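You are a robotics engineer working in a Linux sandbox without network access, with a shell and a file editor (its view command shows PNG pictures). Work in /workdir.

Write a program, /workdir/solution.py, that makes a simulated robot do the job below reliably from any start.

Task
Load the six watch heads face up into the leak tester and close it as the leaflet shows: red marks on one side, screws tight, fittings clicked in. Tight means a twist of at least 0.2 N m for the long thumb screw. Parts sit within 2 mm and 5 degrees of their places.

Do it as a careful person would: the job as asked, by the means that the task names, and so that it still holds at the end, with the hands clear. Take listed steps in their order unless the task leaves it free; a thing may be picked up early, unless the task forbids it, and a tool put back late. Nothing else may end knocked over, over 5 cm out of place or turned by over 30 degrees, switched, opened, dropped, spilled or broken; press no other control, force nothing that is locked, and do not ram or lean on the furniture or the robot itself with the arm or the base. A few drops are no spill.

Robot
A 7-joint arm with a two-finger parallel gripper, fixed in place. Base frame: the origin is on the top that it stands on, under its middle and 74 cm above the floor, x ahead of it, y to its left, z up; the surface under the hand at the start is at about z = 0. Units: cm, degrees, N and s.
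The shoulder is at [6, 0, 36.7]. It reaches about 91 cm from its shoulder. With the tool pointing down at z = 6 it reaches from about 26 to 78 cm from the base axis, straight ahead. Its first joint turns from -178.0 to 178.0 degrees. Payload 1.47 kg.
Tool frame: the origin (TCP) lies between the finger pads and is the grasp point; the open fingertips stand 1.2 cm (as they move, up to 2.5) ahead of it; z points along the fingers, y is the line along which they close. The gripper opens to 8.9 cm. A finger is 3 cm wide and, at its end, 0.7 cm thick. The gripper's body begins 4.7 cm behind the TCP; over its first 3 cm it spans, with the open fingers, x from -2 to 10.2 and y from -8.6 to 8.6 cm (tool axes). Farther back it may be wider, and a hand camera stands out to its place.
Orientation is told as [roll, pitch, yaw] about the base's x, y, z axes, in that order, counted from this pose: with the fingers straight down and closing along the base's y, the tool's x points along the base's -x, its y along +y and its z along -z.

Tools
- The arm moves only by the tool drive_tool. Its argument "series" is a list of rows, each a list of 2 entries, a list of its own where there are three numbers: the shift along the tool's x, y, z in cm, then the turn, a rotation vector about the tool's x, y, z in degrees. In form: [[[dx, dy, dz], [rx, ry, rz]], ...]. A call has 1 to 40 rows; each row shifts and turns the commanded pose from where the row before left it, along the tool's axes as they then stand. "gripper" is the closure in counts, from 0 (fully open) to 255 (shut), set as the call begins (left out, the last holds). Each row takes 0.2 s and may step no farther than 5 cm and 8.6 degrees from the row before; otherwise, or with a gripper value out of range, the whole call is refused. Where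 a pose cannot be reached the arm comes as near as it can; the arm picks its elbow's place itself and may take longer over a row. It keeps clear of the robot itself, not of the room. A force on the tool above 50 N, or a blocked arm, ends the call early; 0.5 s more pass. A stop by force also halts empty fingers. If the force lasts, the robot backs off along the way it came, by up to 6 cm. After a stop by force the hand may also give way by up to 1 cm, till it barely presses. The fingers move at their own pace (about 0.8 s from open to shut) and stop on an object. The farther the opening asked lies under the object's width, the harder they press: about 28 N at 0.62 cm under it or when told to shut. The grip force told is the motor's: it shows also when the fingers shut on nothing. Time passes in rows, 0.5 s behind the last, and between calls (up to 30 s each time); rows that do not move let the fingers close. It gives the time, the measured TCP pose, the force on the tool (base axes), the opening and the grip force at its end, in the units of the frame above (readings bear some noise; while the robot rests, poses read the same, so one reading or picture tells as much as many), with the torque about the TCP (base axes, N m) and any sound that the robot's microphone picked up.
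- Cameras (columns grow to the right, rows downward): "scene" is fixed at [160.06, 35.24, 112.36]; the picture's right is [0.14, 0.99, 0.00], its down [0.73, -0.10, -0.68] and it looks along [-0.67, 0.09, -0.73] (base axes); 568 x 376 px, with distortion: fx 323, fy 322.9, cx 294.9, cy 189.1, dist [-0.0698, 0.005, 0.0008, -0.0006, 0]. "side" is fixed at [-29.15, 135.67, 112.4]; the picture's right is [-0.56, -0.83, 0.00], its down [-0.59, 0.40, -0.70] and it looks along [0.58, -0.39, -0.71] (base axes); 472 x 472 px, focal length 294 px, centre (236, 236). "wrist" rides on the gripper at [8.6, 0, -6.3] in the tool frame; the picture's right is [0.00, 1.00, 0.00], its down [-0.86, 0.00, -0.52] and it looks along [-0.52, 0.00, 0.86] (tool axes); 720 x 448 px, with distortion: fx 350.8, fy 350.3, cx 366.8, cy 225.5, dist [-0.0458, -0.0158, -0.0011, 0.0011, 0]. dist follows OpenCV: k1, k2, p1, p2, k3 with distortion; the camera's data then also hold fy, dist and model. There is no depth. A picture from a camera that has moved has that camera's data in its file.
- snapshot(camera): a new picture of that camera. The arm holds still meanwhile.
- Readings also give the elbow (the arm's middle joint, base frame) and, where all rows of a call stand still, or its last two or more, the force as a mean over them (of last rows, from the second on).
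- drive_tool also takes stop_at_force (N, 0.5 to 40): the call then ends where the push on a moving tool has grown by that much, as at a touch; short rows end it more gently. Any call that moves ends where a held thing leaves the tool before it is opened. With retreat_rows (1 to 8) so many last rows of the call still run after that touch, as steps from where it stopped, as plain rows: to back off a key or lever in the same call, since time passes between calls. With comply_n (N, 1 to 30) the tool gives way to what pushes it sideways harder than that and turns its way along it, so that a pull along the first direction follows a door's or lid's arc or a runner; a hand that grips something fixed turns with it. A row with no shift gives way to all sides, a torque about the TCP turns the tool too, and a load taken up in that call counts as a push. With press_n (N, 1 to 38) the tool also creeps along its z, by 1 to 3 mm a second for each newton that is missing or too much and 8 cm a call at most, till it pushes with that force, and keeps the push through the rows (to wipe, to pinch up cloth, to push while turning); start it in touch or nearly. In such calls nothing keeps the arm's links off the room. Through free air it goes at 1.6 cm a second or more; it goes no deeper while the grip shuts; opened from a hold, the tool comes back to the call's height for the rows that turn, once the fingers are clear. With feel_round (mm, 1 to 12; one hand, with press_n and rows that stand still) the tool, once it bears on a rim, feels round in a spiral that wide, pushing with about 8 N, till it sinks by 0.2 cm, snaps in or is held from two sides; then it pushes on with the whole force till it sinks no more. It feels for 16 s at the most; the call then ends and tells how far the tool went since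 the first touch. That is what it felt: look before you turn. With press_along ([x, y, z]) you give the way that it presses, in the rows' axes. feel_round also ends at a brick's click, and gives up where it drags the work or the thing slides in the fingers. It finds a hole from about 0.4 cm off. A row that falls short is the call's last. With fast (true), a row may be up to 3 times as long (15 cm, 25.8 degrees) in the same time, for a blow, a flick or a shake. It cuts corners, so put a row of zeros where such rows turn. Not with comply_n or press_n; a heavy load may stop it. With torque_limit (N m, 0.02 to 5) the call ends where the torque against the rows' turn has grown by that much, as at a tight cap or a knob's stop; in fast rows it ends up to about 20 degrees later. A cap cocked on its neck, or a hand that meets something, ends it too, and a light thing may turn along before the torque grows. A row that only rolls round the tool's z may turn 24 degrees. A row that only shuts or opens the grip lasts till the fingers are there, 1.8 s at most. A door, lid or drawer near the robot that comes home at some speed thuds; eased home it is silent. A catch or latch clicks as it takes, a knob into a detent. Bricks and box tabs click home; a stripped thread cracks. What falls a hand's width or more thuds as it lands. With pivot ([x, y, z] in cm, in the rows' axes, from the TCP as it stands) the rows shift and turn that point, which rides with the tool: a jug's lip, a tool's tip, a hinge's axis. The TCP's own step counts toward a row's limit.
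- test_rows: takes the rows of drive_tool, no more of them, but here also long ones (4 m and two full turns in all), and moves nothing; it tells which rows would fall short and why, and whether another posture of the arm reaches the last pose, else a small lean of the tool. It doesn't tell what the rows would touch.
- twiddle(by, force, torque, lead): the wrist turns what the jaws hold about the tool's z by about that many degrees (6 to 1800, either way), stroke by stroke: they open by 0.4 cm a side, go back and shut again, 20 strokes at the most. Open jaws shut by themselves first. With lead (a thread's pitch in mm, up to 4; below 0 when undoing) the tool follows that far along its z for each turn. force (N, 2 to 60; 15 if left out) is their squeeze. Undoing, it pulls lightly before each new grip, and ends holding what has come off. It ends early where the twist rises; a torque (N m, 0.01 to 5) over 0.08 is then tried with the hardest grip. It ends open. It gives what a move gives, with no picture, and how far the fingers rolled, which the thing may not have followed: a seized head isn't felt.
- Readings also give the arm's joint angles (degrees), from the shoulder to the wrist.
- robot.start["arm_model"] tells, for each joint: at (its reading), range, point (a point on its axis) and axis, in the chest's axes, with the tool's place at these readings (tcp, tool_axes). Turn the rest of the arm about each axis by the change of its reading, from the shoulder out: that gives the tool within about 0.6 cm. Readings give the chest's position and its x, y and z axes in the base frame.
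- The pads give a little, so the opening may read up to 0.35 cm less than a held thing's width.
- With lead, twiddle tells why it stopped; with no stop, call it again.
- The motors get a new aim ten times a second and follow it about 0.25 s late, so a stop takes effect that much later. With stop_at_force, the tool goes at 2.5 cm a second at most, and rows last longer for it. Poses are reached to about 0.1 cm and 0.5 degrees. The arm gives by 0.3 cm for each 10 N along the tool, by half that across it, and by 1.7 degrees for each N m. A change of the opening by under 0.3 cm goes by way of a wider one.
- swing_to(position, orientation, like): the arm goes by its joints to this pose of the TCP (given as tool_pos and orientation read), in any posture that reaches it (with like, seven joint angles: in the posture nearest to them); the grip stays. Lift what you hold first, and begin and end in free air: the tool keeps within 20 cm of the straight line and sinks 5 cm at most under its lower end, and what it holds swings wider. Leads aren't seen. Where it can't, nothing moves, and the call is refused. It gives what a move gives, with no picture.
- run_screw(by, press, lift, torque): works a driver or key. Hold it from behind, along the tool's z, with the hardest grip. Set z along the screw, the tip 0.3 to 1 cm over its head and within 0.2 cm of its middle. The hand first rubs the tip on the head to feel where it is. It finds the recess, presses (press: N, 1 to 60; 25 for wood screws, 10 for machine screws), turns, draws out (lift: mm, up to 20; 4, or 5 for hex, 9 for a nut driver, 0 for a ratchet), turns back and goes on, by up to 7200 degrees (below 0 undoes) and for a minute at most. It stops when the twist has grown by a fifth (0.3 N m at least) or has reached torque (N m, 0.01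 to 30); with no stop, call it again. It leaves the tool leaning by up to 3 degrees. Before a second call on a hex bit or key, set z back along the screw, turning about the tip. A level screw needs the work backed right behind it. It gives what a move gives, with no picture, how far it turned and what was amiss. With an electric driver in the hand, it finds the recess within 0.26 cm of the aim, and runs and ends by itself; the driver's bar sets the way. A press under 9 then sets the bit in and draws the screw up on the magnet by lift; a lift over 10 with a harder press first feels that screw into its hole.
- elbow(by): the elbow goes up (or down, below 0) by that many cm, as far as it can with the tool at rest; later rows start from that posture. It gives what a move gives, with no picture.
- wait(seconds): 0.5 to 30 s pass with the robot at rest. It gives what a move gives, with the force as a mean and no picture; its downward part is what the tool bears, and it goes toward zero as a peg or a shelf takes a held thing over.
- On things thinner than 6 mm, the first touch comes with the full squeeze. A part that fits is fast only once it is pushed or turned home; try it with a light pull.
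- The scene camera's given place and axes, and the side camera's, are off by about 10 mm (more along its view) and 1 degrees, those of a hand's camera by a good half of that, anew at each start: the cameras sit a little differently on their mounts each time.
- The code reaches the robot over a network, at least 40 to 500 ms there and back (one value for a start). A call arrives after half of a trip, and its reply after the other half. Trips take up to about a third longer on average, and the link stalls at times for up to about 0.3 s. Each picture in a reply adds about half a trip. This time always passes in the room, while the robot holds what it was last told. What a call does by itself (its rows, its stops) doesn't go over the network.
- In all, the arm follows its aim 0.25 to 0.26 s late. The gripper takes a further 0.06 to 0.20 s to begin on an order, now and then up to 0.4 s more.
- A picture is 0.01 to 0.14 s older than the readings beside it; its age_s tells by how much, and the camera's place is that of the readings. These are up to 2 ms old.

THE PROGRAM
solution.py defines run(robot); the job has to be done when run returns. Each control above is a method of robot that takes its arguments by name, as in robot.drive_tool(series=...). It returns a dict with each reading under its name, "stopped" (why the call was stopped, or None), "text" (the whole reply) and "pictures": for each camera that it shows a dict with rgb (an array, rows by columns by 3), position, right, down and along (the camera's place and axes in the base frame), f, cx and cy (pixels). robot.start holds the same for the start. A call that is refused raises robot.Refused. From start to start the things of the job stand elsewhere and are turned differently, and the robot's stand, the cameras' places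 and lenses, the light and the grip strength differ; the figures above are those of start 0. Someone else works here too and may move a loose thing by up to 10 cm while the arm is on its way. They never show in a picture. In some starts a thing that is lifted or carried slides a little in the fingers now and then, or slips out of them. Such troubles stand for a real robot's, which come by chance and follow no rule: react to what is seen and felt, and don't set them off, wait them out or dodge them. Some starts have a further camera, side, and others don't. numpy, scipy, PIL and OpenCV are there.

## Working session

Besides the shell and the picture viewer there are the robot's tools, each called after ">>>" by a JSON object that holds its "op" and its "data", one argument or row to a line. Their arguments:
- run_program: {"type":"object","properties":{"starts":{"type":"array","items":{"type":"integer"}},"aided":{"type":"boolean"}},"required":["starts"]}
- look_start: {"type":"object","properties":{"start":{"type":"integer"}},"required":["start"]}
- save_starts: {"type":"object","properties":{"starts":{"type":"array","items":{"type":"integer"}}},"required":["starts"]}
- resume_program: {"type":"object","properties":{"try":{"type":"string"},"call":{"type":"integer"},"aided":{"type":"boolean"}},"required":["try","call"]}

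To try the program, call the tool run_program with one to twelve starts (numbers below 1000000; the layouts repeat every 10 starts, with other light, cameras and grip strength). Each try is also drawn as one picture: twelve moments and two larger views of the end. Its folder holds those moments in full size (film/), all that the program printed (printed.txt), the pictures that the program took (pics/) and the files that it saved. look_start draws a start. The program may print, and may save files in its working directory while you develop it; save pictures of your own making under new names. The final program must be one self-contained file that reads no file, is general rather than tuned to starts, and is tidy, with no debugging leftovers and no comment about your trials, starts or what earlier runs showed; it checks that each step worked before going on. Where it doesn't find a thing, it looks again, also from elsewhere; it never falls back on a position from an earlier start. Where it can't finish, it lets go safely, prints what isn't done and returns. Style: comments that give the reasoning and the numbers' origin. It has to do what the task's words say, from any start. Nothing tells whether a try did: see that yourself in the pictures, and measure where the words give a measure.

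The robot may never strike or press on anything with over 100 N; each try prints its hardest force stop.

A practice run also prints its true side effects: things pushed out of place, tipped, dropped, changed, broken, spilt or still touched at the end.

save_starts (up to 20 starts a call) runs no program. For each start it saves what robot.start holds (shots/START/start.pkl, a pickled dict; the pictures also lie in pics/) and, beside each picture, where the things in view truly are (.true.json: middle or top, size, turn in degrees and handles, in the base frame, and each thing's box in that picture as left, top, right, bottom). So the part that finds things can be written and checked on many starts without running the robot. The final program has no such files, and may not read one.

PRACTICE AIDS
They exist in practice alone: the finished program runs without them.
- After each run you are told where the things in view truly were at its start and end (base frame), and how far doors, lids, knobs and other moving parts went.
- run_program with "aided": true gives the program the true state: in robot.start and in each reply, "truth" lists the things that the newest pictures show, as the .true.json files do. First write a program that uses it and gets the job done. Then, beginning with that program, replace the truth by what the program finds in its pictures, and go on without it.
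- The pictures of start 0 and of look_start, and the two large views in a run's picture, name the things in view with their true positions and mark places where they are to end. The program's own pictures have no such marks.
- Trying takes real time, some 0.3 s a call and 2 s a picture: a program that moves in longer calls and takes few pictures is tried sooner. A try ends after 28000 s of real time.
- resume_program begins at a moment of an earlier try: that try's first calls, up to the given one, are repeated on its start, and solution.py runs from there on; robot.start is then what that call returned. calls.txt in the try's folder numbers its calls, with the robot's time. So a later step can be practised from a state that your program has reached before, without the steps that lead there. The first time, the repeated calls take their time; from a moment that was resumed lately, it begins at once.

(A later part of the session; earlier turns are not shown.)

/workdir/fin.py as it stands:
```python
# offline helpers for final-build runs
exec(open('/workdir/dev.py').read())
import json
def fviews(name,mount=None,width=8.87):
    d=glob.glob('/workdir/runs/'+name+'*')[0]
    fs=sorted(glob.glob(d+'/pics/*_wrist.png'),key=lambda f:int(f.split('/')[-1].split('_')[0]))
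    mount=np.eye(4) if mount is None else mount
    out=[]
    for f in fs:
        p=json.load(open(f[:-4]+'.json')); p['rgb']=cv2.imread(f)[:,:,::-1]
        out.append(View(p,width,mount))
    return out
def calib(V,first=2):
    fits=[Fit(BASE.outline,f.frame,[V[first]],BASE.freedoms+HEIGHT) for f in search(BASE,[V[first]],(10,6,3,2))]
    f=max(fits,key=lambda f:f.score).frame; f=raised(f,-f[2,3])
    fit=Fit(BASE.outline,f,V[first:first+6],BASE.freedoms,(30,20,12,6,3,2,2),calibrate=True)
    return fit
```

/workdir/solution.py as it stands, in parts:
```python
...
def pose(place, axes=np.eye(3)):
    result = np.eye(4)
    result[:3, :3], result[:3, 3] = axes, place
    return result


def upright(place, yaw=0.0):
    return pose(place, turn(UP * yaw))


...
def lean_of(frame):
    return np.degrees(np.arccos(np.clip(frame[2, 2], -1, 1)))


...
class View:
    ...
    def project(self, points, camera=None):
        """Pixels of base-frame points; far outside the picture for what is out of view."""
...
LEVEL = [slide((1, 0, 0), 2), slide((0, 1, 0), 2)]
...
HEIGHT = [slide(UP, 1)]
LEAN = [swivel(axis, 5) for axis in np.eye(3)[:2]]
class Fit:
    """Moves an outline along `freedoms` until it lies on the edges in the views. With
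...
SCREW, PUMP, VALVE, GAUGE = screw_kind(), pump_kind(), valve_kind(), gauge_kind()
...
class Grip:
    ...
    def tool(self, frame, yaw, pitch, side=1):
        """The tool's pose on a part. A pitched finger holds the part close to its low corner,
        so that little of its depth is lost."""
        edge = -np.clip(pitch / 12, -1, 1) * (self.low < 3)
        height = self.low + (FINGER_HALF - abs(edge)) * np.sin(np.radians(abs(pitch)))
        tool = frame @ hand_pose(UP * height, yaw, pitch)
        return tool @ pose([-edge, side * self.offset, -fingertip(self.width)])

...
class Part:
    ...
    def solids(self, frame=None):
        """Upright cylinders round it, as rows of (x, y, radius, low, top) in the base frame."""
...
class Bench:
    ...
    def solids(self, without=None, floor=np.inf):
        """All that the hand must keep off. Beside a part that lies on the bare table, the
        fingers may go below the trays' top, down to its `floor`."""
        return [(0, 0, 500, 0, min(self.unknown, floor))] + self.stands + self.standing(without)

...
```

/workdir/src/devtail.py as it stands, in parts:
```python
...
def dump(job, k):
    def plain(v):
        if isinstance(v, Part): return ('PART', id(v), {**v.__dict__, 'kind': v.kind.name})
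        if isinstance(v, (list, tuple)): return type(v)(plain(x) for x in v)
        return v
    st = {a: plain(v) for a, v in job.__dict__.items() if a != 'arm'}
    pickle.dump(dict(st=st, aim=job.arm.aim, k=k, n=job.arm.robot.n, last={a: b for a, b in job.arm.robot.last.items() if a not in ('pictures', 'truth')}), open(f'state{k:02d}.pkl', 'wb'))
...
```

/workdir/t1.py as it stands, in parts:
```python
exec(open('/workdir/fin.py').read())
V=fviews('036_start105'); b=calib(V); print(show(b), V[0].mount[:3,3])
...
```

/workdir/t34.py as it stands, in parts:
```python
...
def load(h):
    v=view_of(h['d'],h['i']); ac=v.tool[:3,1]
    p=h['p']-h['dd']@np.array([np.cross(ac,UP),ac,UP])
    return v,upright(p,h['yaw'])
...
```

>>> {"op": "run_program", "data": {
  "starts": [120,121,122,123,124,125,126,127,128,129]
}}

```text
start 120: the program ran to its end; ended at 1537 s after 515 calls; force stops 0; side effects: none; picture: runs/044_start120/film.png
truly, at the start (base frame, cm): round watch rack middle [86.5, 3.1, 1.8], turned 178.0 degrees; round watch rack middle [72.1, 3.6, 1.8], turned 178.0 degrees; clear chamber tube middle [70.5, -10.9, 3.1], turned 178.0 degrees; blue chamber lid middle [86.1, -11.5, 2.2], turned 178.0 degrees; sealed watch head middle [35.6, 5.9, 1.5], turned -109.0 degrees; sealed watch head middle [28.1, 5.8, 1.5], turned -86.0 degrees; sealed watch head middle [20.6, 5.7, 1.5], turned -63.0 degrees; sealed watch head middle [35.7, -1.1, 1.5], turned -40.0 degrees; sealed watch head middle [28.2, -1.2, 1.5], turned -17.0 degrees; sealed watch head middle [20.7, -1.3, 1.5], turned 6.0 degrees; long thumb screw middle [36.7, -15.8, 4.4], turned -179.0 degrees; long thumb screw middle [31.1, -15.9, 4.4], turned -179.0 degrees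; long thumb screw middle [25.5, -16.0, 4.4], turned -179.0 degrees; pressure gauge middle [28.3, -8.9, 2.4], turned -179.0 degrees; red bleed valve middle [35.8, -8.8, 2.3], turned -179.0 degrees; black hand pump middle [20.8, -9.0, 4.8], turned -179.0 degrees
truly, at the end (base frame, cm): round watch rack middle [51.0, -9.0, 4.2], turned -179.0 degrees; round watch rack middle [51.0, -9.0, 2.4], turned -180.0 degrees; clear chamber tube middle [51.0, -9.0, 3.7], turned 178.0 degrees; blue chamber lid middle [51.0, -9.0, 7.2], turned -180.0 degrees; long thumb screw middle [45.6, -14.4, 5.2], turned -163.0 degrees; long thumb screw middle [56.3, -3.6, 5.2], turned 136.0 degrees; long thumb screw middle [45.5, -3.6, 5.2], turned -168.0 degrees; long thumb screw middle [56.4, -14.4, 5.2], turned -176.0 degrees; pressure gauge middle [51.0, -9.0, 9.5], turned -150.0 degrees; red bleed valve middle [55.0, -9.0, 8.8], turned -120.0 degrees; black hand pump middle [47.0, -9.0, 11.4], turned -159.0 degrees; leak tester base middle [51.0, -9.0, 1.2], turned -180.0 degrees; fittings board middle [28.2, -4.4, 3.2], turned -179.0 degrees; leak tester leaflet middle [64.7, -38.2, 13.3], turned 175.0 degrees; chamber parts board middle [79.0, -4.4, 0.3], turned 178.0 degrees
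The leak tester is loaded and closed.

start 121: the program ran to its end; ended at 1479 s after 520 calls; force stops 0; side effects: none; picture: runs/044_start121/film.png
truly, at the start (base frame, cm): round watch rack middle [-1.4, -47.3, 1.8], turned -6.0 degrees; round watch rack middle [12.9, -48.7, 1.8], turned -6.0 degrees; clear chamber tube middle [15.4, -34.3, 3.1], turned -6.0 degrees; blue chamber lid middle [-0.1, -32.8, 2.2], turned -6.0 degrees; sealed watch head middle [51.6, -51.1, 1.5], turned 67.0 degrees; sealed watch head middle [59.1, -51.5, 1.5], turned 90.0 degrees; sealed watch head middle [66.6, -51.8, 1.5], turned 113.0 degrees; sealed watch head middle [51.9, -44.1, 1.5], turned 136.0 degrees; sealed watch head middle [59.4, -44.5, 1.5], turned 159.0 degrees; sealed watch head middle [66.9, -44.8, 1.5], turned -178.0 degrees; long thumb screw middle [51.8, -29.4, 4.4], turned -3.0 degrees; long thumb screw middle [57.4, -29.6, 4.4], turned -3.0 degrees; long thumb screw middle [63.0, -29.9, 4.4], turned -3.0 degrees; long thumb screw middle [68.6, -30.2, 4.4], turned -3.0 degrees; pressure gauge middle [59.8, -36.8, 2.4], turned -3.0 degrees; red bleed valve middle [52.3, -36.4, 2.3], turned -3.0 degrees
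truly, at the end (base frame, cm): round watch rack middle [34.0, -35.9, 4.2], turned 0.0 degrees; round watch rack middle [34.0, -36.0, 2.4], turned 0.0 degrees; clear chamber tube middle [34.0, -36.0, 3.7], turned 74.0 degrees; blue chamber lid middle [34.0, -36.0, 7.2], turned 0.0 degrees; sealed watch head middle [36.5, -37.5, 2.0], turned 108.0 degrees; sealed watch head middle [31.5, -37.3, 3.8], turned 19.0 degrees; sealed watch head middle [34.0, -33.0, 3.8], turned -137.0 degrees; sealed watch head middle [31.4, -37.4, 2.0], turned 56.0 degrees; sealed watch head middle [33.9, -33.1, 2.0], turned 109.0 degrees; sealed watch head middle [36.4, -37.4, 3.8], turned 171.0 degrees; long thumb screw middle [39.3, -30.6, 5.2], turned -13.0 degrees; long thumb screw middle [28.5, -41.4, 5.2], turned -104.0 degrees; long thumb screw middle [39.3, -41.4, 5.2], turned -45.0 degrees; long thumb screw middle [28.5, -30.6, 5.2], turned -52.0 degrees; pressure gauge middle [34.0, -36.0, 9.5], turned 16.0 degrees; red bleed valve middle [30.0, -36.0, 8.8], turned -54.0 degrees
The leak tester is loaded and closed.

start 122: the program ran to its end; ended at 1507 s after 595 calls; force stops 0; side effects: none; picture: runs/044_start122/film.png
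truly, at the start (base frame, cm): round watch rack middle [0.7, -46.5, 1.8], turned 1.0 degrees; round watch rack middle [15.1, -46.3, 1.8], turned 1.0 degrees; clear chamber tube middle [15.9, -31.7, 3.1], turned 1.0 degrees; blue chamber lid middle [0.3, -31.9, 2.2], turned 1.0 degrees; sealed watch head middle [51.8, -50.7, 1.5], turned 68.0 degrees; sealed watch head middle [59.3, -51.1, 1.5], turned 91.0 degrees; sealed watch head middle [66.7, -51.4, 1.5], turned 114.0 degrees; sealed watch head middle [52.1, -43.8, 1.5], turned 137.0 degrees; sealed watch head middle [59.5, -44.1, 1.5], turned 160.0 degrees; sealed watch head middle [67.0, -44.4, 1.5], turned -177.0 degrees; long thumb screw middle [51.8, -29.0, 4.4], turned -2.0 degrees; long thumb screw middle [57.4, -29.3, 4.4], turned -2.0 degrees; long thumb screw middle [63.0, -29.5, 4.4], turned -2.0 degrees; long thumb screw middle [68.6, -29.7, 4.4], turned -2.0 degrees; pressure gauge middle [59.9, -36.4, 2.4], turned -2.0 degrees; red bleed valve middle [52.4, -36.1, 2.3], turned -2.0 degrees
truly, at the end (base frame, cm): round watch rack middle [33.9, -35.9, 4.2], turned 0.0 degrees; round watch rack middle [33.9, -36.0, 2.4], turned 1.0 degrees; clear chamber tube middle [34.0, -36.0, 3.7], turned 2.0 degrees; blue chamber lid middle [34.0, -36.0, 7.2], turned 0.0 degrees; sealed watch head middle [31.5, -37.4, 2.0], turned -1.0 degrees; sealed watch head middle [33.9, -33.0, 3.8], turned 61.0 degrees; sealed watch head middle [36.5, -37.3, 3.8], turned 104.0 degrees; sealed watch head middle [33.9, -33.1, 2.0], turned 117.0 degrees; sealed watch head middle [36.4, -37.3, 2.0], turned 170.0 degrees; sealed watch head middle [31.5, -37.4, 3.8], turned 62.0 degrees; long thumb screw middle [39.3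, -30.6, 5.2], turned -7.0 degrees; long thumb screw middle [28.6, -41.4, 5.2], turned -101.0 degrees; long thumb screw middle [39.4, -41.4, 5.2], turned -43.0 degrees; long thumb screw middle [28.5, -30.6, 5.2], turned -56.0 degrees; pressure gauge middle [34.0, -36.0, 9.5], turned 18.0 degrees; red bleed valve middle [30.0, -36.1, 8.9], turned -54.0 degrees
The leak tester is loaded and closed.

start 123: the program ran to its end; ended at 1537 s after 589 calls; force stops 0; side effects: none; picture: runs/044_start123/film.png
truly, at the start (base frame, cm): round watch rack middle [86.7, 3.6, 1.8], turned 179.0 degrees; round watch rack middle [72.3, 3.9, 1.8], turned 179.0 degrees; clear chamber tube middle [71.0, -10.6, 3.1], turned 179.0 degrees; blue chamber lid middle [86.6, -11.0, 2.2], turned 179.0 degrees; sealed watch head middle [35.0, 5.2, 1.5], turned -110.0 degrees; sealed watch head middle [27.5, 5.2, 1.5], turned -87.0 degrees; sealed watch head middle [20.0, 5.2, 1.5], turned -64.0 degrees; sealed watch head middle [35.0, -1.8, 1.5], turned -41.0 degrees; sealed watch head middle [27.5, -1.8, 1.5], turned -18.0 degrees; sealed watch head middle [20.0, -1.8, 1.5], turned 5.0 degrees; long thumb screw middle [35.9, -16.5, 4.4], turned -180.0 degrees; long thumb screw middle [30.3, -16.5, 4.4], turned -180.0 degrees; long thumb screw middle [24.7, -16.5, 4.4], turned -180.0 degrees; long thumb screw middle [19.1, -16.5, 4.4], turned -180.0 degrees; pressure gauge middle [27.5, -9.5, 2.4], turned -180.0 degrees; red bleed valve middle [35.0, -9.5, 2.3], turned -180.0 degrees
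truly, at the end (base frame, cm): round watch rack middle [50.9, -9.1, 4.2], turned -179.0 degrees; round watch rack middle [51.0, -9.1, 2.4], turned -180.0 degrees; clear chamber tube middle [51.0, -9.1, 3.7], turned 177.0 degrees; blue chamber lid middle [50.9, -9.0, 7.2], turned -180.0 degrees; sealed watch head middle [50.9, -11.9, 2.0], turned -179.0 degrees; sealed watch head middle [48.3, -7.6, 3.8], turned -97.0 degrees; sealed watch head middle [53.3, -7.6, 3.8], turned -74.0 degrees; sealed watch head middle [48.4, -7.7, 2.0], turned -51.0 degrees; sealed watch head middle [53.4, -7.5, 2.0], turned 13.0 degrees; sealed watch head middle [50.9, -11.9, 3.8], turned -64.0 degrees; long thumb screw middle [45.6, -14.4, 5.2], turned -167.0 degrees; long thumb screw middle [56.4, -3.6, 5.2], turned 136.0 degrees; long thumb screw middle [45.6, -3.6, 5.2], turned -179.0 degrees; long thumb screw middle [56.4, -14.4, 5.2], turned -95.0 degrees; pressure gauge middle [50.9, -9.0, 9.5], turned -135.0 degrees; red bleed valve middle [54.9, -9.0, 8.8], turned -121.0 degrees
The leak tester is loaded and closed.

start 124: the program ran to its end; ended at 1530 s after 526 calls; force stops 0; side effects: none; picture: runs/044_start124/film.png
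truly, at the start (base frame, cm): round watch rack middle [87.1, 0.7, 1.8], turned 179.0 degrees; round watch rack middle [72.7, 0.8, 1.8], turned 179.0 degrees; clear chamber tube middle [71.6, -13.8, 3.1], turned 179.0 degrees; blue chamber lid middle [87.2, -13.9, 2.2], turned 179.0 degrees; sealed watch head middle [35.4, 6.2, 1.5], turned -114.0 degrees; sealed watch head middle [27.9, 6.7, 1.5], turned -91.0 degrees; sealed watch head middle [20.4, 7.2, 1.5], turned -68.0 degrees; sealed watch head middle [34.9, -0.8, 1.5], turned -45.0 degrees; sealed watch head middle [27.4, -0.3, 1.5], turned -22.0 degrees; sealed watch head middle [19.9, 0.2, 1.5], turned 1.0 degrees; long thumb screw middle [34.9, -15.5, 4.4], turned 176.0 degrees; long thumb screw middle [29.3, -15.1, 4.4], turned 176.0 degrees; pressure gauge middle [26.9, -8.0, 2.4], turned 176.0 degrees; red bleed valve middle [34.4, -8.4, 2.3], turned 176.0 degrees; black hand pump middle [19.5, -7.5, 4.8], turned 176.0 degrees; leak tester leaflet middle [52.7, -39.6, 13.3], turned -171.0 degrees
truly, at the end (base frame, cm): round watch rack middle [51.0, -9.1, 4.2], turned -180.0 degrees; round watch rack middle [51.0, -9.1, 2.4], turned -180.0 degrees; clear chamber tube middle [50.9, -9.0, 3.7], turned -172.0 degrees; blue chamber lid middle [51.0, -9.0, 7.2], turned 180.0 degrees; sealed watch head middle [51.0, -12.0, 2.0], turned 176.0 degrees; sealed watch head middle [48.5, -7.6, 3.8], turned -110.0 degrees; sealed watch head middle [53.5, -7.6, 3.8], turned -88.0 degrees; sealed watch head middle [48.5, -7.5, 2.0], turned -55.0 degrees; sealed watch head middle [53.5, -7.6, 2.0], turned 8.0 degrees; sealed watch head middle [50.9, -12.0, 3.8], turned -78.0 degrees; long thumb screw middle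 [45.6, -14.5, 5.2], turned 179.0 degrees; long thumb screw middle [56.3, -3.6, 5.2], turned 137.0 degrees; long thumb screw middle [45.5, -3.7, 5.2], turned 173.0 degrees; long thumb screw middle [56.4, -14.4, 5.2], turned 179.0 degrees; pressure gauge middle [51.0, -9.0, 9.5], turned 176.0 degrees; red bleed valve middle [55.0, -9.1, 8.8], turned -129.0 degrees
The leak tester is loaded and closed.

start 125: the program ran to its end; ended at 1547 s after 589 calls; force stops 0; side effects: none; picture: runs/044_start125/film.png
truly, at the start (base frame, cm): round watch rack middle [45.8, -61.4, 1.8], turned 93.0 degrees; round watch rack middle [45.1, -47.0, 1.8], turned 93.0 degrees; clear chamber tube middle [30.5, -46.7, 3.1], turned 93.0 degrees; blue chamber lid middle [31.2, -62.3, 2.2], turned 93.0 degrees; sealed watch head middle [51.8, -8.9, 1.5], turned 162.0 degrees; sealed watch head middle [51.5, -1.4, 1.5], turned -175.0 degrees; sealed watch head middle [51.2, 6.0, 1.5], turned -152.0 degrees; sealed watch head middle [44.8, -9.2, 1.5], turned -129.0 degrees; sealed watch head middle [44.5, -1.7, 1.5], turned -106.0 degrees; sealed watch head middle [44.2, 5.8, 1.5], turned -83.0 degrees; long thumb screw middle [30.2, -10.8, 4.4], turned 92.0 degrees; long thumb screw middle [29.9, -5.2, 4.4], turned 92.0 degrees; long thumb screw middle [29.7, 0.4, 4.4], turned 92.0 degrees; long thumb screw middle [29.4, 6.0, 4.4], turned 92.0 degrees; pressure gauge middle [36.8, -2.1, 2.4], turned 92.0 degrees; red bleed valve middle [37.1, -9.6, 2.3], turned 92.0 degrees
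truly, at the end (base frame, cm): round watch rack middle [35.9, -26.0, 4.2], turned 91.0 degrees; round watch rack middle [35.9, -26.0, 2.4], turned 90.0 degrees; clear chamber tube middle [35.9, -26.0, 3.7], turned 122.0 degrees; blue chamber lid middle [36.0, -26.0, 7.2], turned 90.0 degrees; long thumb screw middle [30.6, -20.6, 5.2], turned 93.0 degrees; long thumb screw middle [41.3, -31.4, 5.2], turned -15.0 degrees; long thumb screw middle [41.4, -20.6, 5.2], turned 29.0 degrees; long thumb screw middle [30.5, -31.4, 5.2], turned 3.0 degrees; pressure gauge middle [36.0, -26.0, 9.5], turned -117.0 degrees; red bleed valve middle [35.9, -30.1, 8.8], turned 32.0 degrees; black hand pump middle [36.0, -22.0, 11.4], turned 32.0 degrees; leak tester base middle [36.0, -26.0, 1.2], turned 90.0 degrees; leak tester leaflet middle [6.5, -39.7, 13.3], turned 84.0 degrees; fittings board middle [41.3, -1.9, 3.2], turned 92.0 degrees; chamber parts board middle [37.7, -54.6, 0.3], turned 93.0 degrees
The leak tester is loaded and closed.

start 126: the program ran to its end; ended at 1579 s after 602 calls; force stops 0; side effects: none; picture: runs/044_start126/film.png
truly, at the start (base frame, cm): round watch rack middle [84.9, 1.5, 1.8], turned -178.0 degrees; round watch rack middle [70.5, 1.0, 1.8], turned -178.0 degrees; clear chamber tube middle [70.0, -13.6, 3.1], turned -178.0 degrees; blue chamber lid middle [85.6, -13.1, 2.2], turned -178.0 degrees; sealed watch head middle [35.0, 5.2, 1.5], turned -110.0 degrees; sealed watch head middle [27.5, 5.2, 1.5], turned -87.0 degrees; sealed watch head middle [20.0, 5.2, 1.5], turned -64.0 degrees; sealed watch head middle [35.0, -1.8, 1.5], turned -41.0 degrees; sealed watch head middle [27.5, -1.8,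 1.5], turned -18.0 degrees; sealed watch head middle [20.0, -1.8, 1.5], turned 5.0 degrees; long thumb screw middle [35.9, -16.5, 4.4], turned -180.0 degrees; long thumb screw middle [30.3, -16.5, 4.4], turned -180.0 degrees; long thumb screw middle [24.7, -16.5, 4.4], turned -180.0 degrees; long thumb screw middle [19.1, -16.5, 4.4], turned -180.0 degrees; pressure gauge middle [27.5, -9.5, 2.4], turned -180.0 degrees; red bleed valve middle [35.0, -9.5, 2.3], turned -180.0 degrees
truly, at the end (base frame, cm): round watch rack middle [50.9, -9.0, 4.2], turned 177.0 degrees; round watch rack middle [50.9, -9.1, 2.4], turned 180.0 degrees; clear chamber tube middle [50.9, -9.1, 3.7], turned -170.0 degrees; blue chamber lid middle [51.0, -9.0, 7.2], turned 179.0 degrees; sealed watch head middle [50.9, -11.9, 2.0], turned 177.0 degrees; sealed watch head middle [48.5, -7.4, 3.8], turned -102.0 degrees; sealed watch head middle [53.5, -7.7, 3.8], turned -76.0 degrees; sealed watch head middle [48.4, -7.6, 2.0], turned -136.0 degrees; sealed watch head middle [53.4, -7.7, 2.0], turned -158.0 degrees; sealed watch head middle [50.7, -12.0, 3.8], turned -69.0 degrees; long thumb screw middle [45.6, -14.4, 5.2], turned -166.0 degrees; long thumb screw middle [56.3, -3.6, 5.2], turned 137.0 degrees; long thumb screw middle [45.5, -3.6, 5.2], turned -176.0 degrees; long thumb screw middle [56.4, -14.4, 5.2], turned -175.0 degrees; pressure gauge middle [51.0, -9.0, 9.5], turned -141.0 degrees; red bleed valve middle [54.9, -9.1, 8.9], turned -123.0 degrees
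The leak tester is loaded and closed.

start 127: the program ran to its end; ended at 1482 s after 541 calls; force stops 0; side effects: none; picture: runs/044_start127/film.png
truly, at the start (base frame, cm): round watch rack middle [76.0, -9.8, 1.8], turned 139.0 degrees; round watch rack middle [65.1, -0.4, 1.8], turned 139.0 degrees; clear chamber tube middle [54.8, -10.8, 3.1], turned 139.0 degrees; blue chamber lid middle [66.6, -21.0, 2.2], turned 139.0 degrees; sealed watch head middle [40.7, 31.8, 1.5], turned -155.0 degrees; sealed watch head middle [35.4, 37.1, 1.5], turned -132.0 degrees; sealed watch head middle [30.1, 42.4, 1.5], turned -109.0 degrees; sealed watch head middle [35.7, 26.9, 1.5], turned -86.0 degrees; sealed watch head middle [30.4, 32.2, 1.5], turned -63.0 degrees; sealed watch head middle [25.1, 37.5, 1.5], turned -40.0 degrees; long thumb screw middle [26.0, 15.8, 4.4], turned 135.0 degrees; long thumb screw middle [22.0, 19.8, 4.4], turned 135.0 degrees; long thumb screw middle [18.0, 23.8, 4.4], turned 135.0 degrees; long thumb screw middle [14.1, 27.7, 4.4], turned 135.0 degrees; pressure gauge middle [25.0, 26.7, 2.4], turned 135.0 degrees; red bleed valve middle [30.3, 21.4, 2.3], turned 135.0 degrees
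truly, at the end (base frame, cm): round watch rack middle [43.8, 7.0, 4.2], turned 136.0 degrees; round watch rack middle [43.8, 7.1, 2.4], turned 136.0 degrees; clear chamber tube middle [43.8, 7.0, 3.7], turned 176.0 degrees; blue chamber lid middle [43.8, 7.0, 7.2], turned 135.0 degrees; long thumb screw middle [36.2, 7.1, 5.2], turned 114.0 degrees; long thumb screw middle [51.4, 7.1, 5.2], turned 31.0 degrees; long thumb screw middle [43.8, 14.7, 5.2], turned 69.0 degrees; long thumb screw middle [43.8, -0.6, 5.2], turned 26.0 degrees; pressure gauge middle [43.8, 7.0, 9.5], turned 70.0 degrees; red bleed valve middle [46.6, 4.2, 8.9], turned 63.0 degrees; black hand pump middle [41.0, 9.9, 11.4], turned 70.0 degrees; leak tester base middle [43.8, 7.1, 1.2], turned 135.0 degrees; leak tester leaflet middle [31.4, -22.5, 13.3], turned 150.0 degrees; fittings board middle [28.1, 29.9, 3.2], turned 135.0 degrees; chamber parts board middle [65.5, -11.0, 0.3], turned 139.0 degrees
The leak tester is loaded and closed.

start 128: the program ran to its end; ended at 1695 s after 549 calls; force stops 0; side effects: none; picture: runs/044_start128/film.png
truly, at the start (base frame, cm): round watch rack middle [86.4, 3.3, 1.8], turned -179.0 degrees; round watch rack middle [72.0, 3.1, 1.8], turned -179.0 degrees; clear chamber tube middle [71.2, -11.5, 3.1], turned -179.0 degrees; blue chamber lid middle [86.8, -11.3, 2.2], turned -179.0 degrees; sealed watch head middle [34.1, 6.5, 1.5], turned -105.0 degrees; sealed watch head middle [26.6, 5.9, 1.5], turned -82.0 degrees; sealed watch head middle [19.2, 5.3, 1.5], turned -59.0 degrees; sealed watch head middle [34.7, -0.4, 1.5], turned -36.0 degrees; sealed watch head middle [27.2, -1.1, 1.5], turned -13.0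 degrees; sealed watch head middle [19.7, -1.7, 1.5], turned 10.0 degrees; long thumb screw middle [36.8, -15.0, 4.4], turned -175.0 degrees; long thumb screw middle [31.2, -15.5, 4.4], turned -175.0 degrees; long thumb screw middle [25.6, -15.9, 4.4], turned -175.0 degrees; long thumb screw middle [20.1, -16.4, 4.4], turned -175.0 degrees; pressure gauge middle [27.9, -8.7, 2.4], turned -175.0 degrees; red bleed valve middle [35.3, -8.1, 2.3], turned -175.0 degrees
truly, at the end (base frame, cm): round watch rack middle [50.9, -9.1, 4.2], turned 180.0 degrees; round watch rack middle [51.0, -9.0, 2.4], turned 180.0 degrees; clear chamber tube middle [51.0, -9.0, 3.7], turned -172.0 degrees; blue chamber lid middle [51.0, -9.0, 7.2], turned 179.0 degrees; sealed watch head middle [50.9, -11.9, 2.0], turned -176.0 degrees; sealed watch head middle [48.4, -7.6, 3.8], turned -102.0 degrees; sealed watch head middle [48.4, -7.7, 2.0], turned -47.0 degrees; sealed watch head middle [53.4, -7.6, 2.0], turned 17.0 degrees; long thumb screw middle [45.6, -14.4, 5.2], turned -164.0 degrees; long thumb screw middle [56.4, -3.6, 5.2], turned 138.0 degrees; long thumb screw middle [45.6, -3.6, 5.2], turned -170.0 degrees; long thumb screw middle [56.4, -14.4, 5.2], turned -170.0 degrees; pressure gauge middle [51.0, -9.0, 9.5], turned -157.0 degrees; red bleed valve middle [55.0, -9.0, 8.9], turned -116.0 degrees; black hand pump middle [47.0, -9.0, 11.4], turned -157.0 degrees; leak tester base middle [51.0, -9.0, 1.2], turned -180.0 degrees
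The leak tester is loaded and closed.

start 129: the program ran to its end; ended at 1617 s after 547 calls; force stops 0; side effects: none; picture: runs/044_start129/film.png
truly, at the start (base frame, cm): round watch rack middle [83.6, 2.0, 1.8], turned -170.0 degrees; round watch rack middle [69.4, -0.6, 1.8], turned -170.0 degrees; clear chamber tube middle [71.0, -15.1, 3.1], turned -170.0 degrees; blue chamber lid middle [86.4, -12.3, 2.2], turned -170.0 degrees; sealed watch head middle [36.1, 6.7, 1.5], turned -110.0 degrees; sealed watch head middle [28.6, 6.7, 1.5], turned -87.0 degrees; sealed watch head middle [21.1, 6.6, 1.5], turned -64.0 degrees; sealed watch head middle [36.2, -0.3, 1.5], turned -41.0 degrees; sealed watch head middle [28.7, -0.3, 1.5], turned -18.0 degrees; sealed watch head middle [21.2, -0.4, 1.5], turned 5.0 degrees; long thumb screw middle [37.1, -15.0, 4.4], turned -180.0 degrees; long thumb screw middle [31.5, -15.0, 4.4], turned -180.0 degrees; long thumb screw middle [25.9, -15.1, 4.4], turned -180.0 degrees; long thumb screw middle [20.3, -15.1, 4.4], turned -180.0 degrees; pressure gauge middle [28.7, -8.0, 2.4], turned -180.0 degrees; red bleed valve middle [36.2, -8.0, 2.3], turned -180.0 degrees
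truly, at the end (base frame, cm): round watch rack middle [51.0, -9.0, 4.2], turned 180.0 degrees; round watch rack middle [51.0, -9.1, 2.4], turned 180.0 degrees; clear chamber tube middle [51.0, -9.0, 3.7], turned -161.0 degrees; blue chamber lid middle [51.0, -9.0, 7.2], turned -180.0 degrees; long thumb screw middle [45.6, -14.4, 5.2], turned -166.0 degrees; long thumb screw middle [56.4, -3.6, 5.2], turned 137.0 degrees; long thumb screw middle [45.6, -3.6, 5.2], turned -179.0 degrees; long thumb screw middle [56.4, -14.4, 5.2], turned -178.0 degrees; pressure gauge middle [51.0, -9.0, 9.5], turned -170.0 degrees; red bleed valve middle [55.0, -9.0, 8.9], turned -108.0 degrees; black hand pump middle [47.0, -9.1, 11.4], turned -159.0 degrees; leak tester base middle [51.0, -9.0, 1.2], turned -180.0 degrees; leak tester leaflet middle [48.3, -38.0, 13.3], turned -176.0 degrees; fittings board middle [28.6, -3.6, 3.2], turned -180.0 degrees; chamber parts board middle [77.9, -7.0, 0.3], turned -170.0 degrees
The leak tester is loaded and closed.
```

```bash
cd /workdir; ls runs/044_start120 runs/044_start120/film; ls runs/044_start120/pics | head -12; for d in runs/044*; do echo $d $(ls $d/pics/*_wrist.png | wc -l); done; head -30 runs/044_start120/calls.txt | cut -c1-200; grep -n twiddle runs/044_start120/calls.txt | cut -c1-260
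```

```text
runs/044_start120:
calls.txt
film
film.png
pics
printed.txt
solution.py

runs/044_start120/film:
00_0s.png
01_37s.png
02_88s.png
03_130s.png
04_207s.png
05_288s.png
06_444s.png
07_644s.png
08_896s.png
09_1093s.png
10_1376s.png
11_1537s.png
000_scene.json
000_scene.png
000_side.json
000_side.png
000_wrist.json
000_wrist.png
005_wrist.json
005_wrist.png
008_wrist.json
008_wrist.png
012_wrist.json
012_wrist.png
runs/044_start120 86
runs/044_start121 86
runs/044_start122 100
runs/044_start123 104
runs/044_start124 86
runs/044_start125 95
runs/044_start126 100
runs/044_start127 88
runs/044_start128 88
runs/044_start129 90
1 0.9 s drive_tool
2 2.0 s drive_tool
3 5.7 s swing_to
4 6.1 s snapshot
5 7.6 s drive_tool
6 9.4 s swing_to
7 9.8 s snapshot
8 13.3 s drive_tool
9 14.5 s elbow
10 14.9 s snapshot
11 18.3 s drive_tool
12 19.5 s elbow
13 19.9 s snapshot
14 24.8 s drive_tool
15 26.0 s elbow
16 26.4 s snapshot
17 31.3 s drive_tool
18 32.9 s elbow
19 33.2 s snapshot
20 36.7 s drive_tool
21 37.9 s elbow
22 38.3 s snapshot
23 42.5 s drive_tool
24 44.1 s elbow
25 44.5 s snapshot
26 49.2 s drive_tool
27 50.8 s elbow
28 51.1 s snapshot
29 55.6 s drive_tool
30 56.9 s elbow
336:336 643.6 s twiddle
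337:337 702.9 s twiddle
351:351 791.2 s twiddle
352:352 850.9 s twiddle
353:353 884.3 s twiddle
367:367 945.0 s twiddle
381:381 1031.6 s twiddle
382:382 1092.8 s twiddle
383:383 1125.5 s twiddle
397:397 1212.6 s twiddle
398:398 1272.2 s twiddle
399:399 1305.0 s twiddle
413:413 1341.3 s twiddle
427:427 1376.1 s twiddle
441:441 1411.1 s twiddle
```

View /workdir/runs/044_start120/film.png

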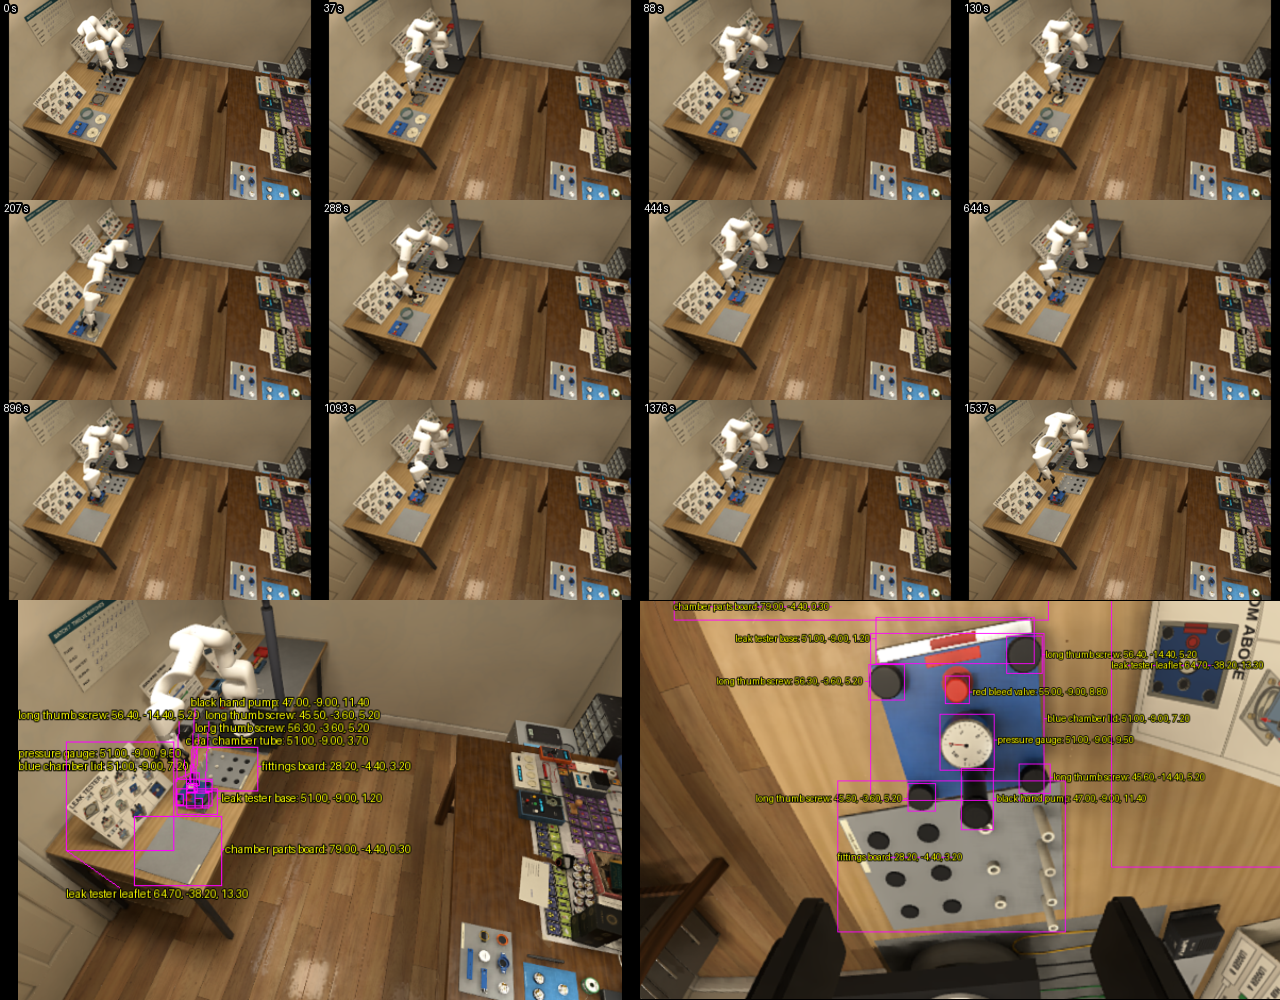

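```bash
cd /workdir && cat > v1.py <<'EOF'
import cv2,numpy as np,glob,json
ims=[]
for s in (121,122,123,124,126,128):
    im=cv2.imread(f'runs/044_start{s}/film.png'); im=im[-400:,640:].copy(); cv2.putText(im,str(s),(5,390),0,0.9,(0,255,0),2); ims.append(im)
cv2.imwrite('v/ends.png',np.vstack([np.hstack(ims[i:i+2]) for i in (0,2,4)]))
# close views of the racks: the pictures whose camera looks at the tester's axis from ~20 cm
C={120:(51,-9),125:(36,-26),127:(43.8,7.1),128:(51,-9),129:(51,-9)}
rows=[]
for s,c in C.items():
    fs=sorted(glob.glob(f'runs/044_start{s}/pics/*_wrist.png'),key=lambda f:int(f.split('/')[-1].split('_')[0]))
    out=[]
    for k,f in enumerate(fs):
        j=json.load(open(f[:-4]+'.json')); p=np.array(j['position']); a=np.array(j['along'])
        for z in (1.5,3.3):
            d=np.r_[c,z]-p; t=d@a
            if np.linalg.norm(d-t*a)<0.5 and k>12 and (abs(t-20)<0.7 or abs(t-26)<0.7): out.append((k,z)); break
    print(s,out)
    lo=[k for k,z in out if z==1.5][-1]; hi=[k for k,z in out if z==3.3][-1]
    rows.append((s,fs,out,c))
import pickle; pickle.dump(rows,open('v/rows.pkl','wb'))
EOF
python3 v1.py
```

```text
120 [(24, 1.5), (25, 1.5), (38, 3.3), (39, 3.3)]
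125 [(24, 1.5), (25, 1.5), (28, 1.5), (38, 3.3), (39, 3.3)]
127 [(24, 1.5), (25, 1.5), (38, 3.3), (39, 3.3)]
128 [(24, 1.5), (25, 1.5), (38, 3.3), (39, 3.3)]
129 [(28, 1.5), (29, 1.5), (42, 3.3), (43, 3.3)]
```

View /workdir/v/ends.png

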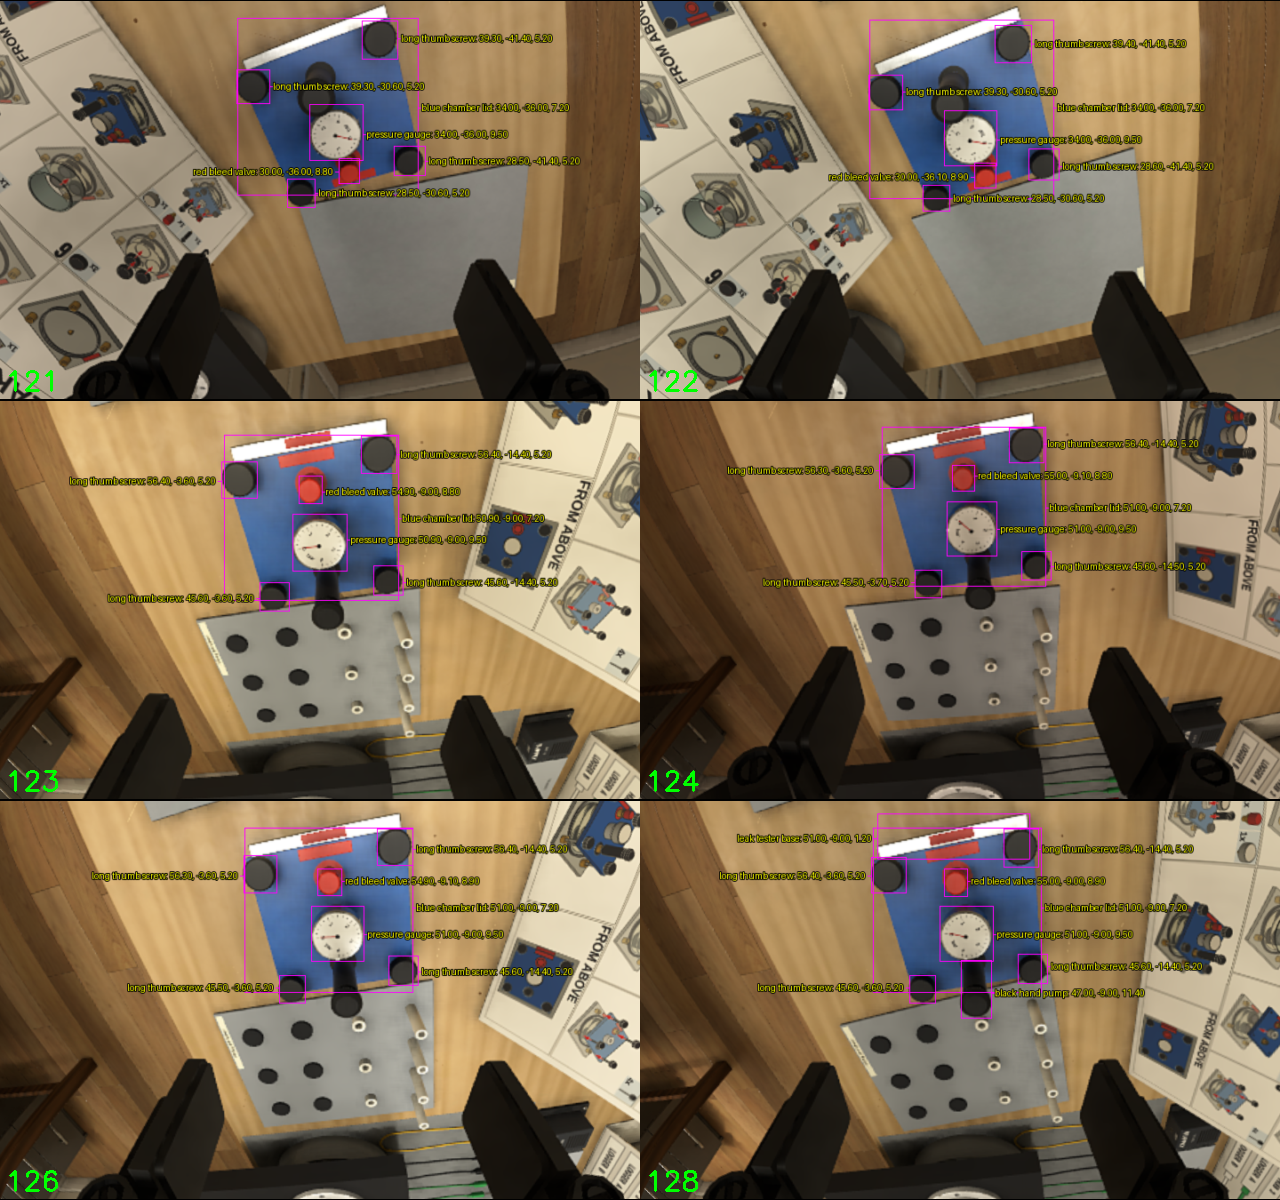

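```bash
cd /workdir && cat dev.py | head -30; cat > v2.py <<'EOF'
__name__='x'
exec(open('/workdir/fin.py').read())
TRUE={120:(51,-9,180),121:(34,-36,0),122:(34,-36,0),123:(50.9,-9,180),124:(51,-9,180),125:(36,-26,90),126:(51,-9,179),127:(43.8,7,135),128:(51,-9,179),129:(51,-9,180)}
tiles=[]
for s,(x,y,yaw) in TRUE.items():
    for first in (2,3,4,5,6):
        m=np.eye(4); V=fviews(f'044_start{s}',m)
        # the calibration begins with the last view from the top height
        if V[first+1].tool[2,3]<30: break
    c=calib(V,first)
    lid=upright((x,y,5.6),yaw); seat=lid@pose((4,0,1.85))
    views=[V[-1],V[-4],V[-5],V[-8],V[-9]]
    bl=Part(GAUGE,lid@pose((0,0,2.3))).solids()
    f=Fit(PUMP.outline,seat,views,LEVEL+HEIGHT+LEAN,(10,6,3,2),bl)
    print(s,'calib %.2f'%c.match,'pump off seat',(f.frame-seat)[:3,3].round(2),'lean %.1f match %.2f'%(lean_of(f.frame),f.match))
    if s in (120,125,127,128,129):
        ks={129:(29,43,46)}.get(s,(25,39,42)); row=[]
        for k in ks:
            v=V[k]; u,w=v.project(np.array([[x,y,3.]]))[0].astype(int); im=cv2.copyMakeBorder(v.rgb.astype(np.uint8)[:,:,::-1].copy(),200,200,200,200,0)[w+50:w+350,u+50:u+350].copy()
            im=cv2.resize(im,(260,260)); cv2.putText(im,f'{s}:{k}',(5,18),0,0.6,(0,255,0),2); row.append(im)
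        tiles.append(np.vstack(row))
cv2.imwrite('/workdir/v/racks.png',np.hstack(tiles))
EOF
python3 v2.py; cmp solution.py final_v8.py && echo same
```

```text
import pickle,glob,time
exec(''.join(open(f).read() for f in sorted(glob.glob('/workdir/src/p[0-9]*.py'))))
def note(*a): pass
np.set_printoptions(suppress=True,precision=3,linewidth=160)
def loadviews(d,mount=None):
    mount=np.eye(4) if mount is None else mount
    S=[pickle.load(open(f,'rb')) for f in sorted(glob.glob(d+'/s[0-9]*.pkl'))]
    return [View(s['pic'],s['w'],mount) for s in S]
def show(f): return f'{f.frame[:3,3]} yaw {yaw_of(f.frame):.2f} lean {lean_of(f.frame):.2f} match {f.match:.2f} n {f.count}'
def overlay(view,items,sc=2,crop=None,blockers=()):
    im=cv2.resize(view.rgb[:,:,::-1].astype(np.uint8),None,fx=sc,fy=sc,interpolation=cv2.INTER_CUBIC)
    allq=[]
    for o,fr in items:
        rows=o.seen_from(carry(inverse(fr),view.camera[:3,3])); q=view.project(carry(fr,rows[:,:3])); allq.append(q[q[:,0]>-999])
        for p in ((q+.5)*sc-.5): cv2.circle(im,(int(round(p[0])),int(round(p[1]))),1,(255,0,255),-1)
        pts,seen,ac,n=view.edges(o,fr,2,blockers)
        for p in ((seen+.5)*sc-.5): cv2.circle(im,(int(round(p[0])),int(round(p[1]))),1,(0,255,0),-1)
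    if crop:
        c=(np.vstack(allq).mean(0)*sc).astype(int); c=np.clip(c,crop//2,np.array(im.shape[1::-1])-crop//2)
        im=im[c[1]-crop//2:c[1]+crop//2,c[0]-crop//2:c[0]+crop//2]
    return im
def grid(ims,cols,out='/workdir/v/m.png'):
    ims=list(ims)
    while len(ims)%cols: ims.append(ims[0]*0)
    cv2.imwrite(out,np.vstack([np.hstack(ims[i:i+cols]) for i in range(0,len(ims),cols)]))
def rundir(n): return glob.glob('/workdir/runs/%03d_*'%n)[0]
def state(n,k=None):
    return pickle.load(open(sorted(glob.glob(rundir(n)+'/state%s.pkl'%('*' if k is None else '%02d'%k)))[-1],'rb'))
def rv(n,i,mount=None):
    s=pickle.load(open(f'{rundir(n)}/s{i:04d}.pkl','rb')); return View(s['pic'],s['w'],state(n)['st']['mount'] if mount is None else mount)
120 calib 0.97 pump off seat [-0.11 -0.02 -0.03] lean 0.2 match 0.99
121 calib 0.98 pump off seat [-0.01  0.    0.03] lean 0.2 match 0.85
122 calib 0.97 pump off seat [ 0.01  0.01 -0.01] lean 0.3 match 0.82
123 calib 0.96 pump off seat [-0.1   0.01 -0.02] lean 0.5 match 0.97
124 calib 0.96 pump off seat [-0.38  0.06 -0.13] lean 1.5 match 0.94
125 calib 0.98 pump off seat [-0.1  -0.1   0.03] lean 0.3 match 0.83
126 calib 0.96 pump off seat [-0.49  0.01 -0.14] lean 1.5 match 0.88
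127 calib 0.97 pump off seat [ 0.01 -0.02 -0.01] lean 0.1 match 0.88
128 calib 0.97 pump off seat [-0.36 -0.04 -0.09] lean 1.3 match 0.95
129 calib 0.97 pump off seat [-0.38 -0.05 -0.17] lean 1.7 match 0.94
same
```

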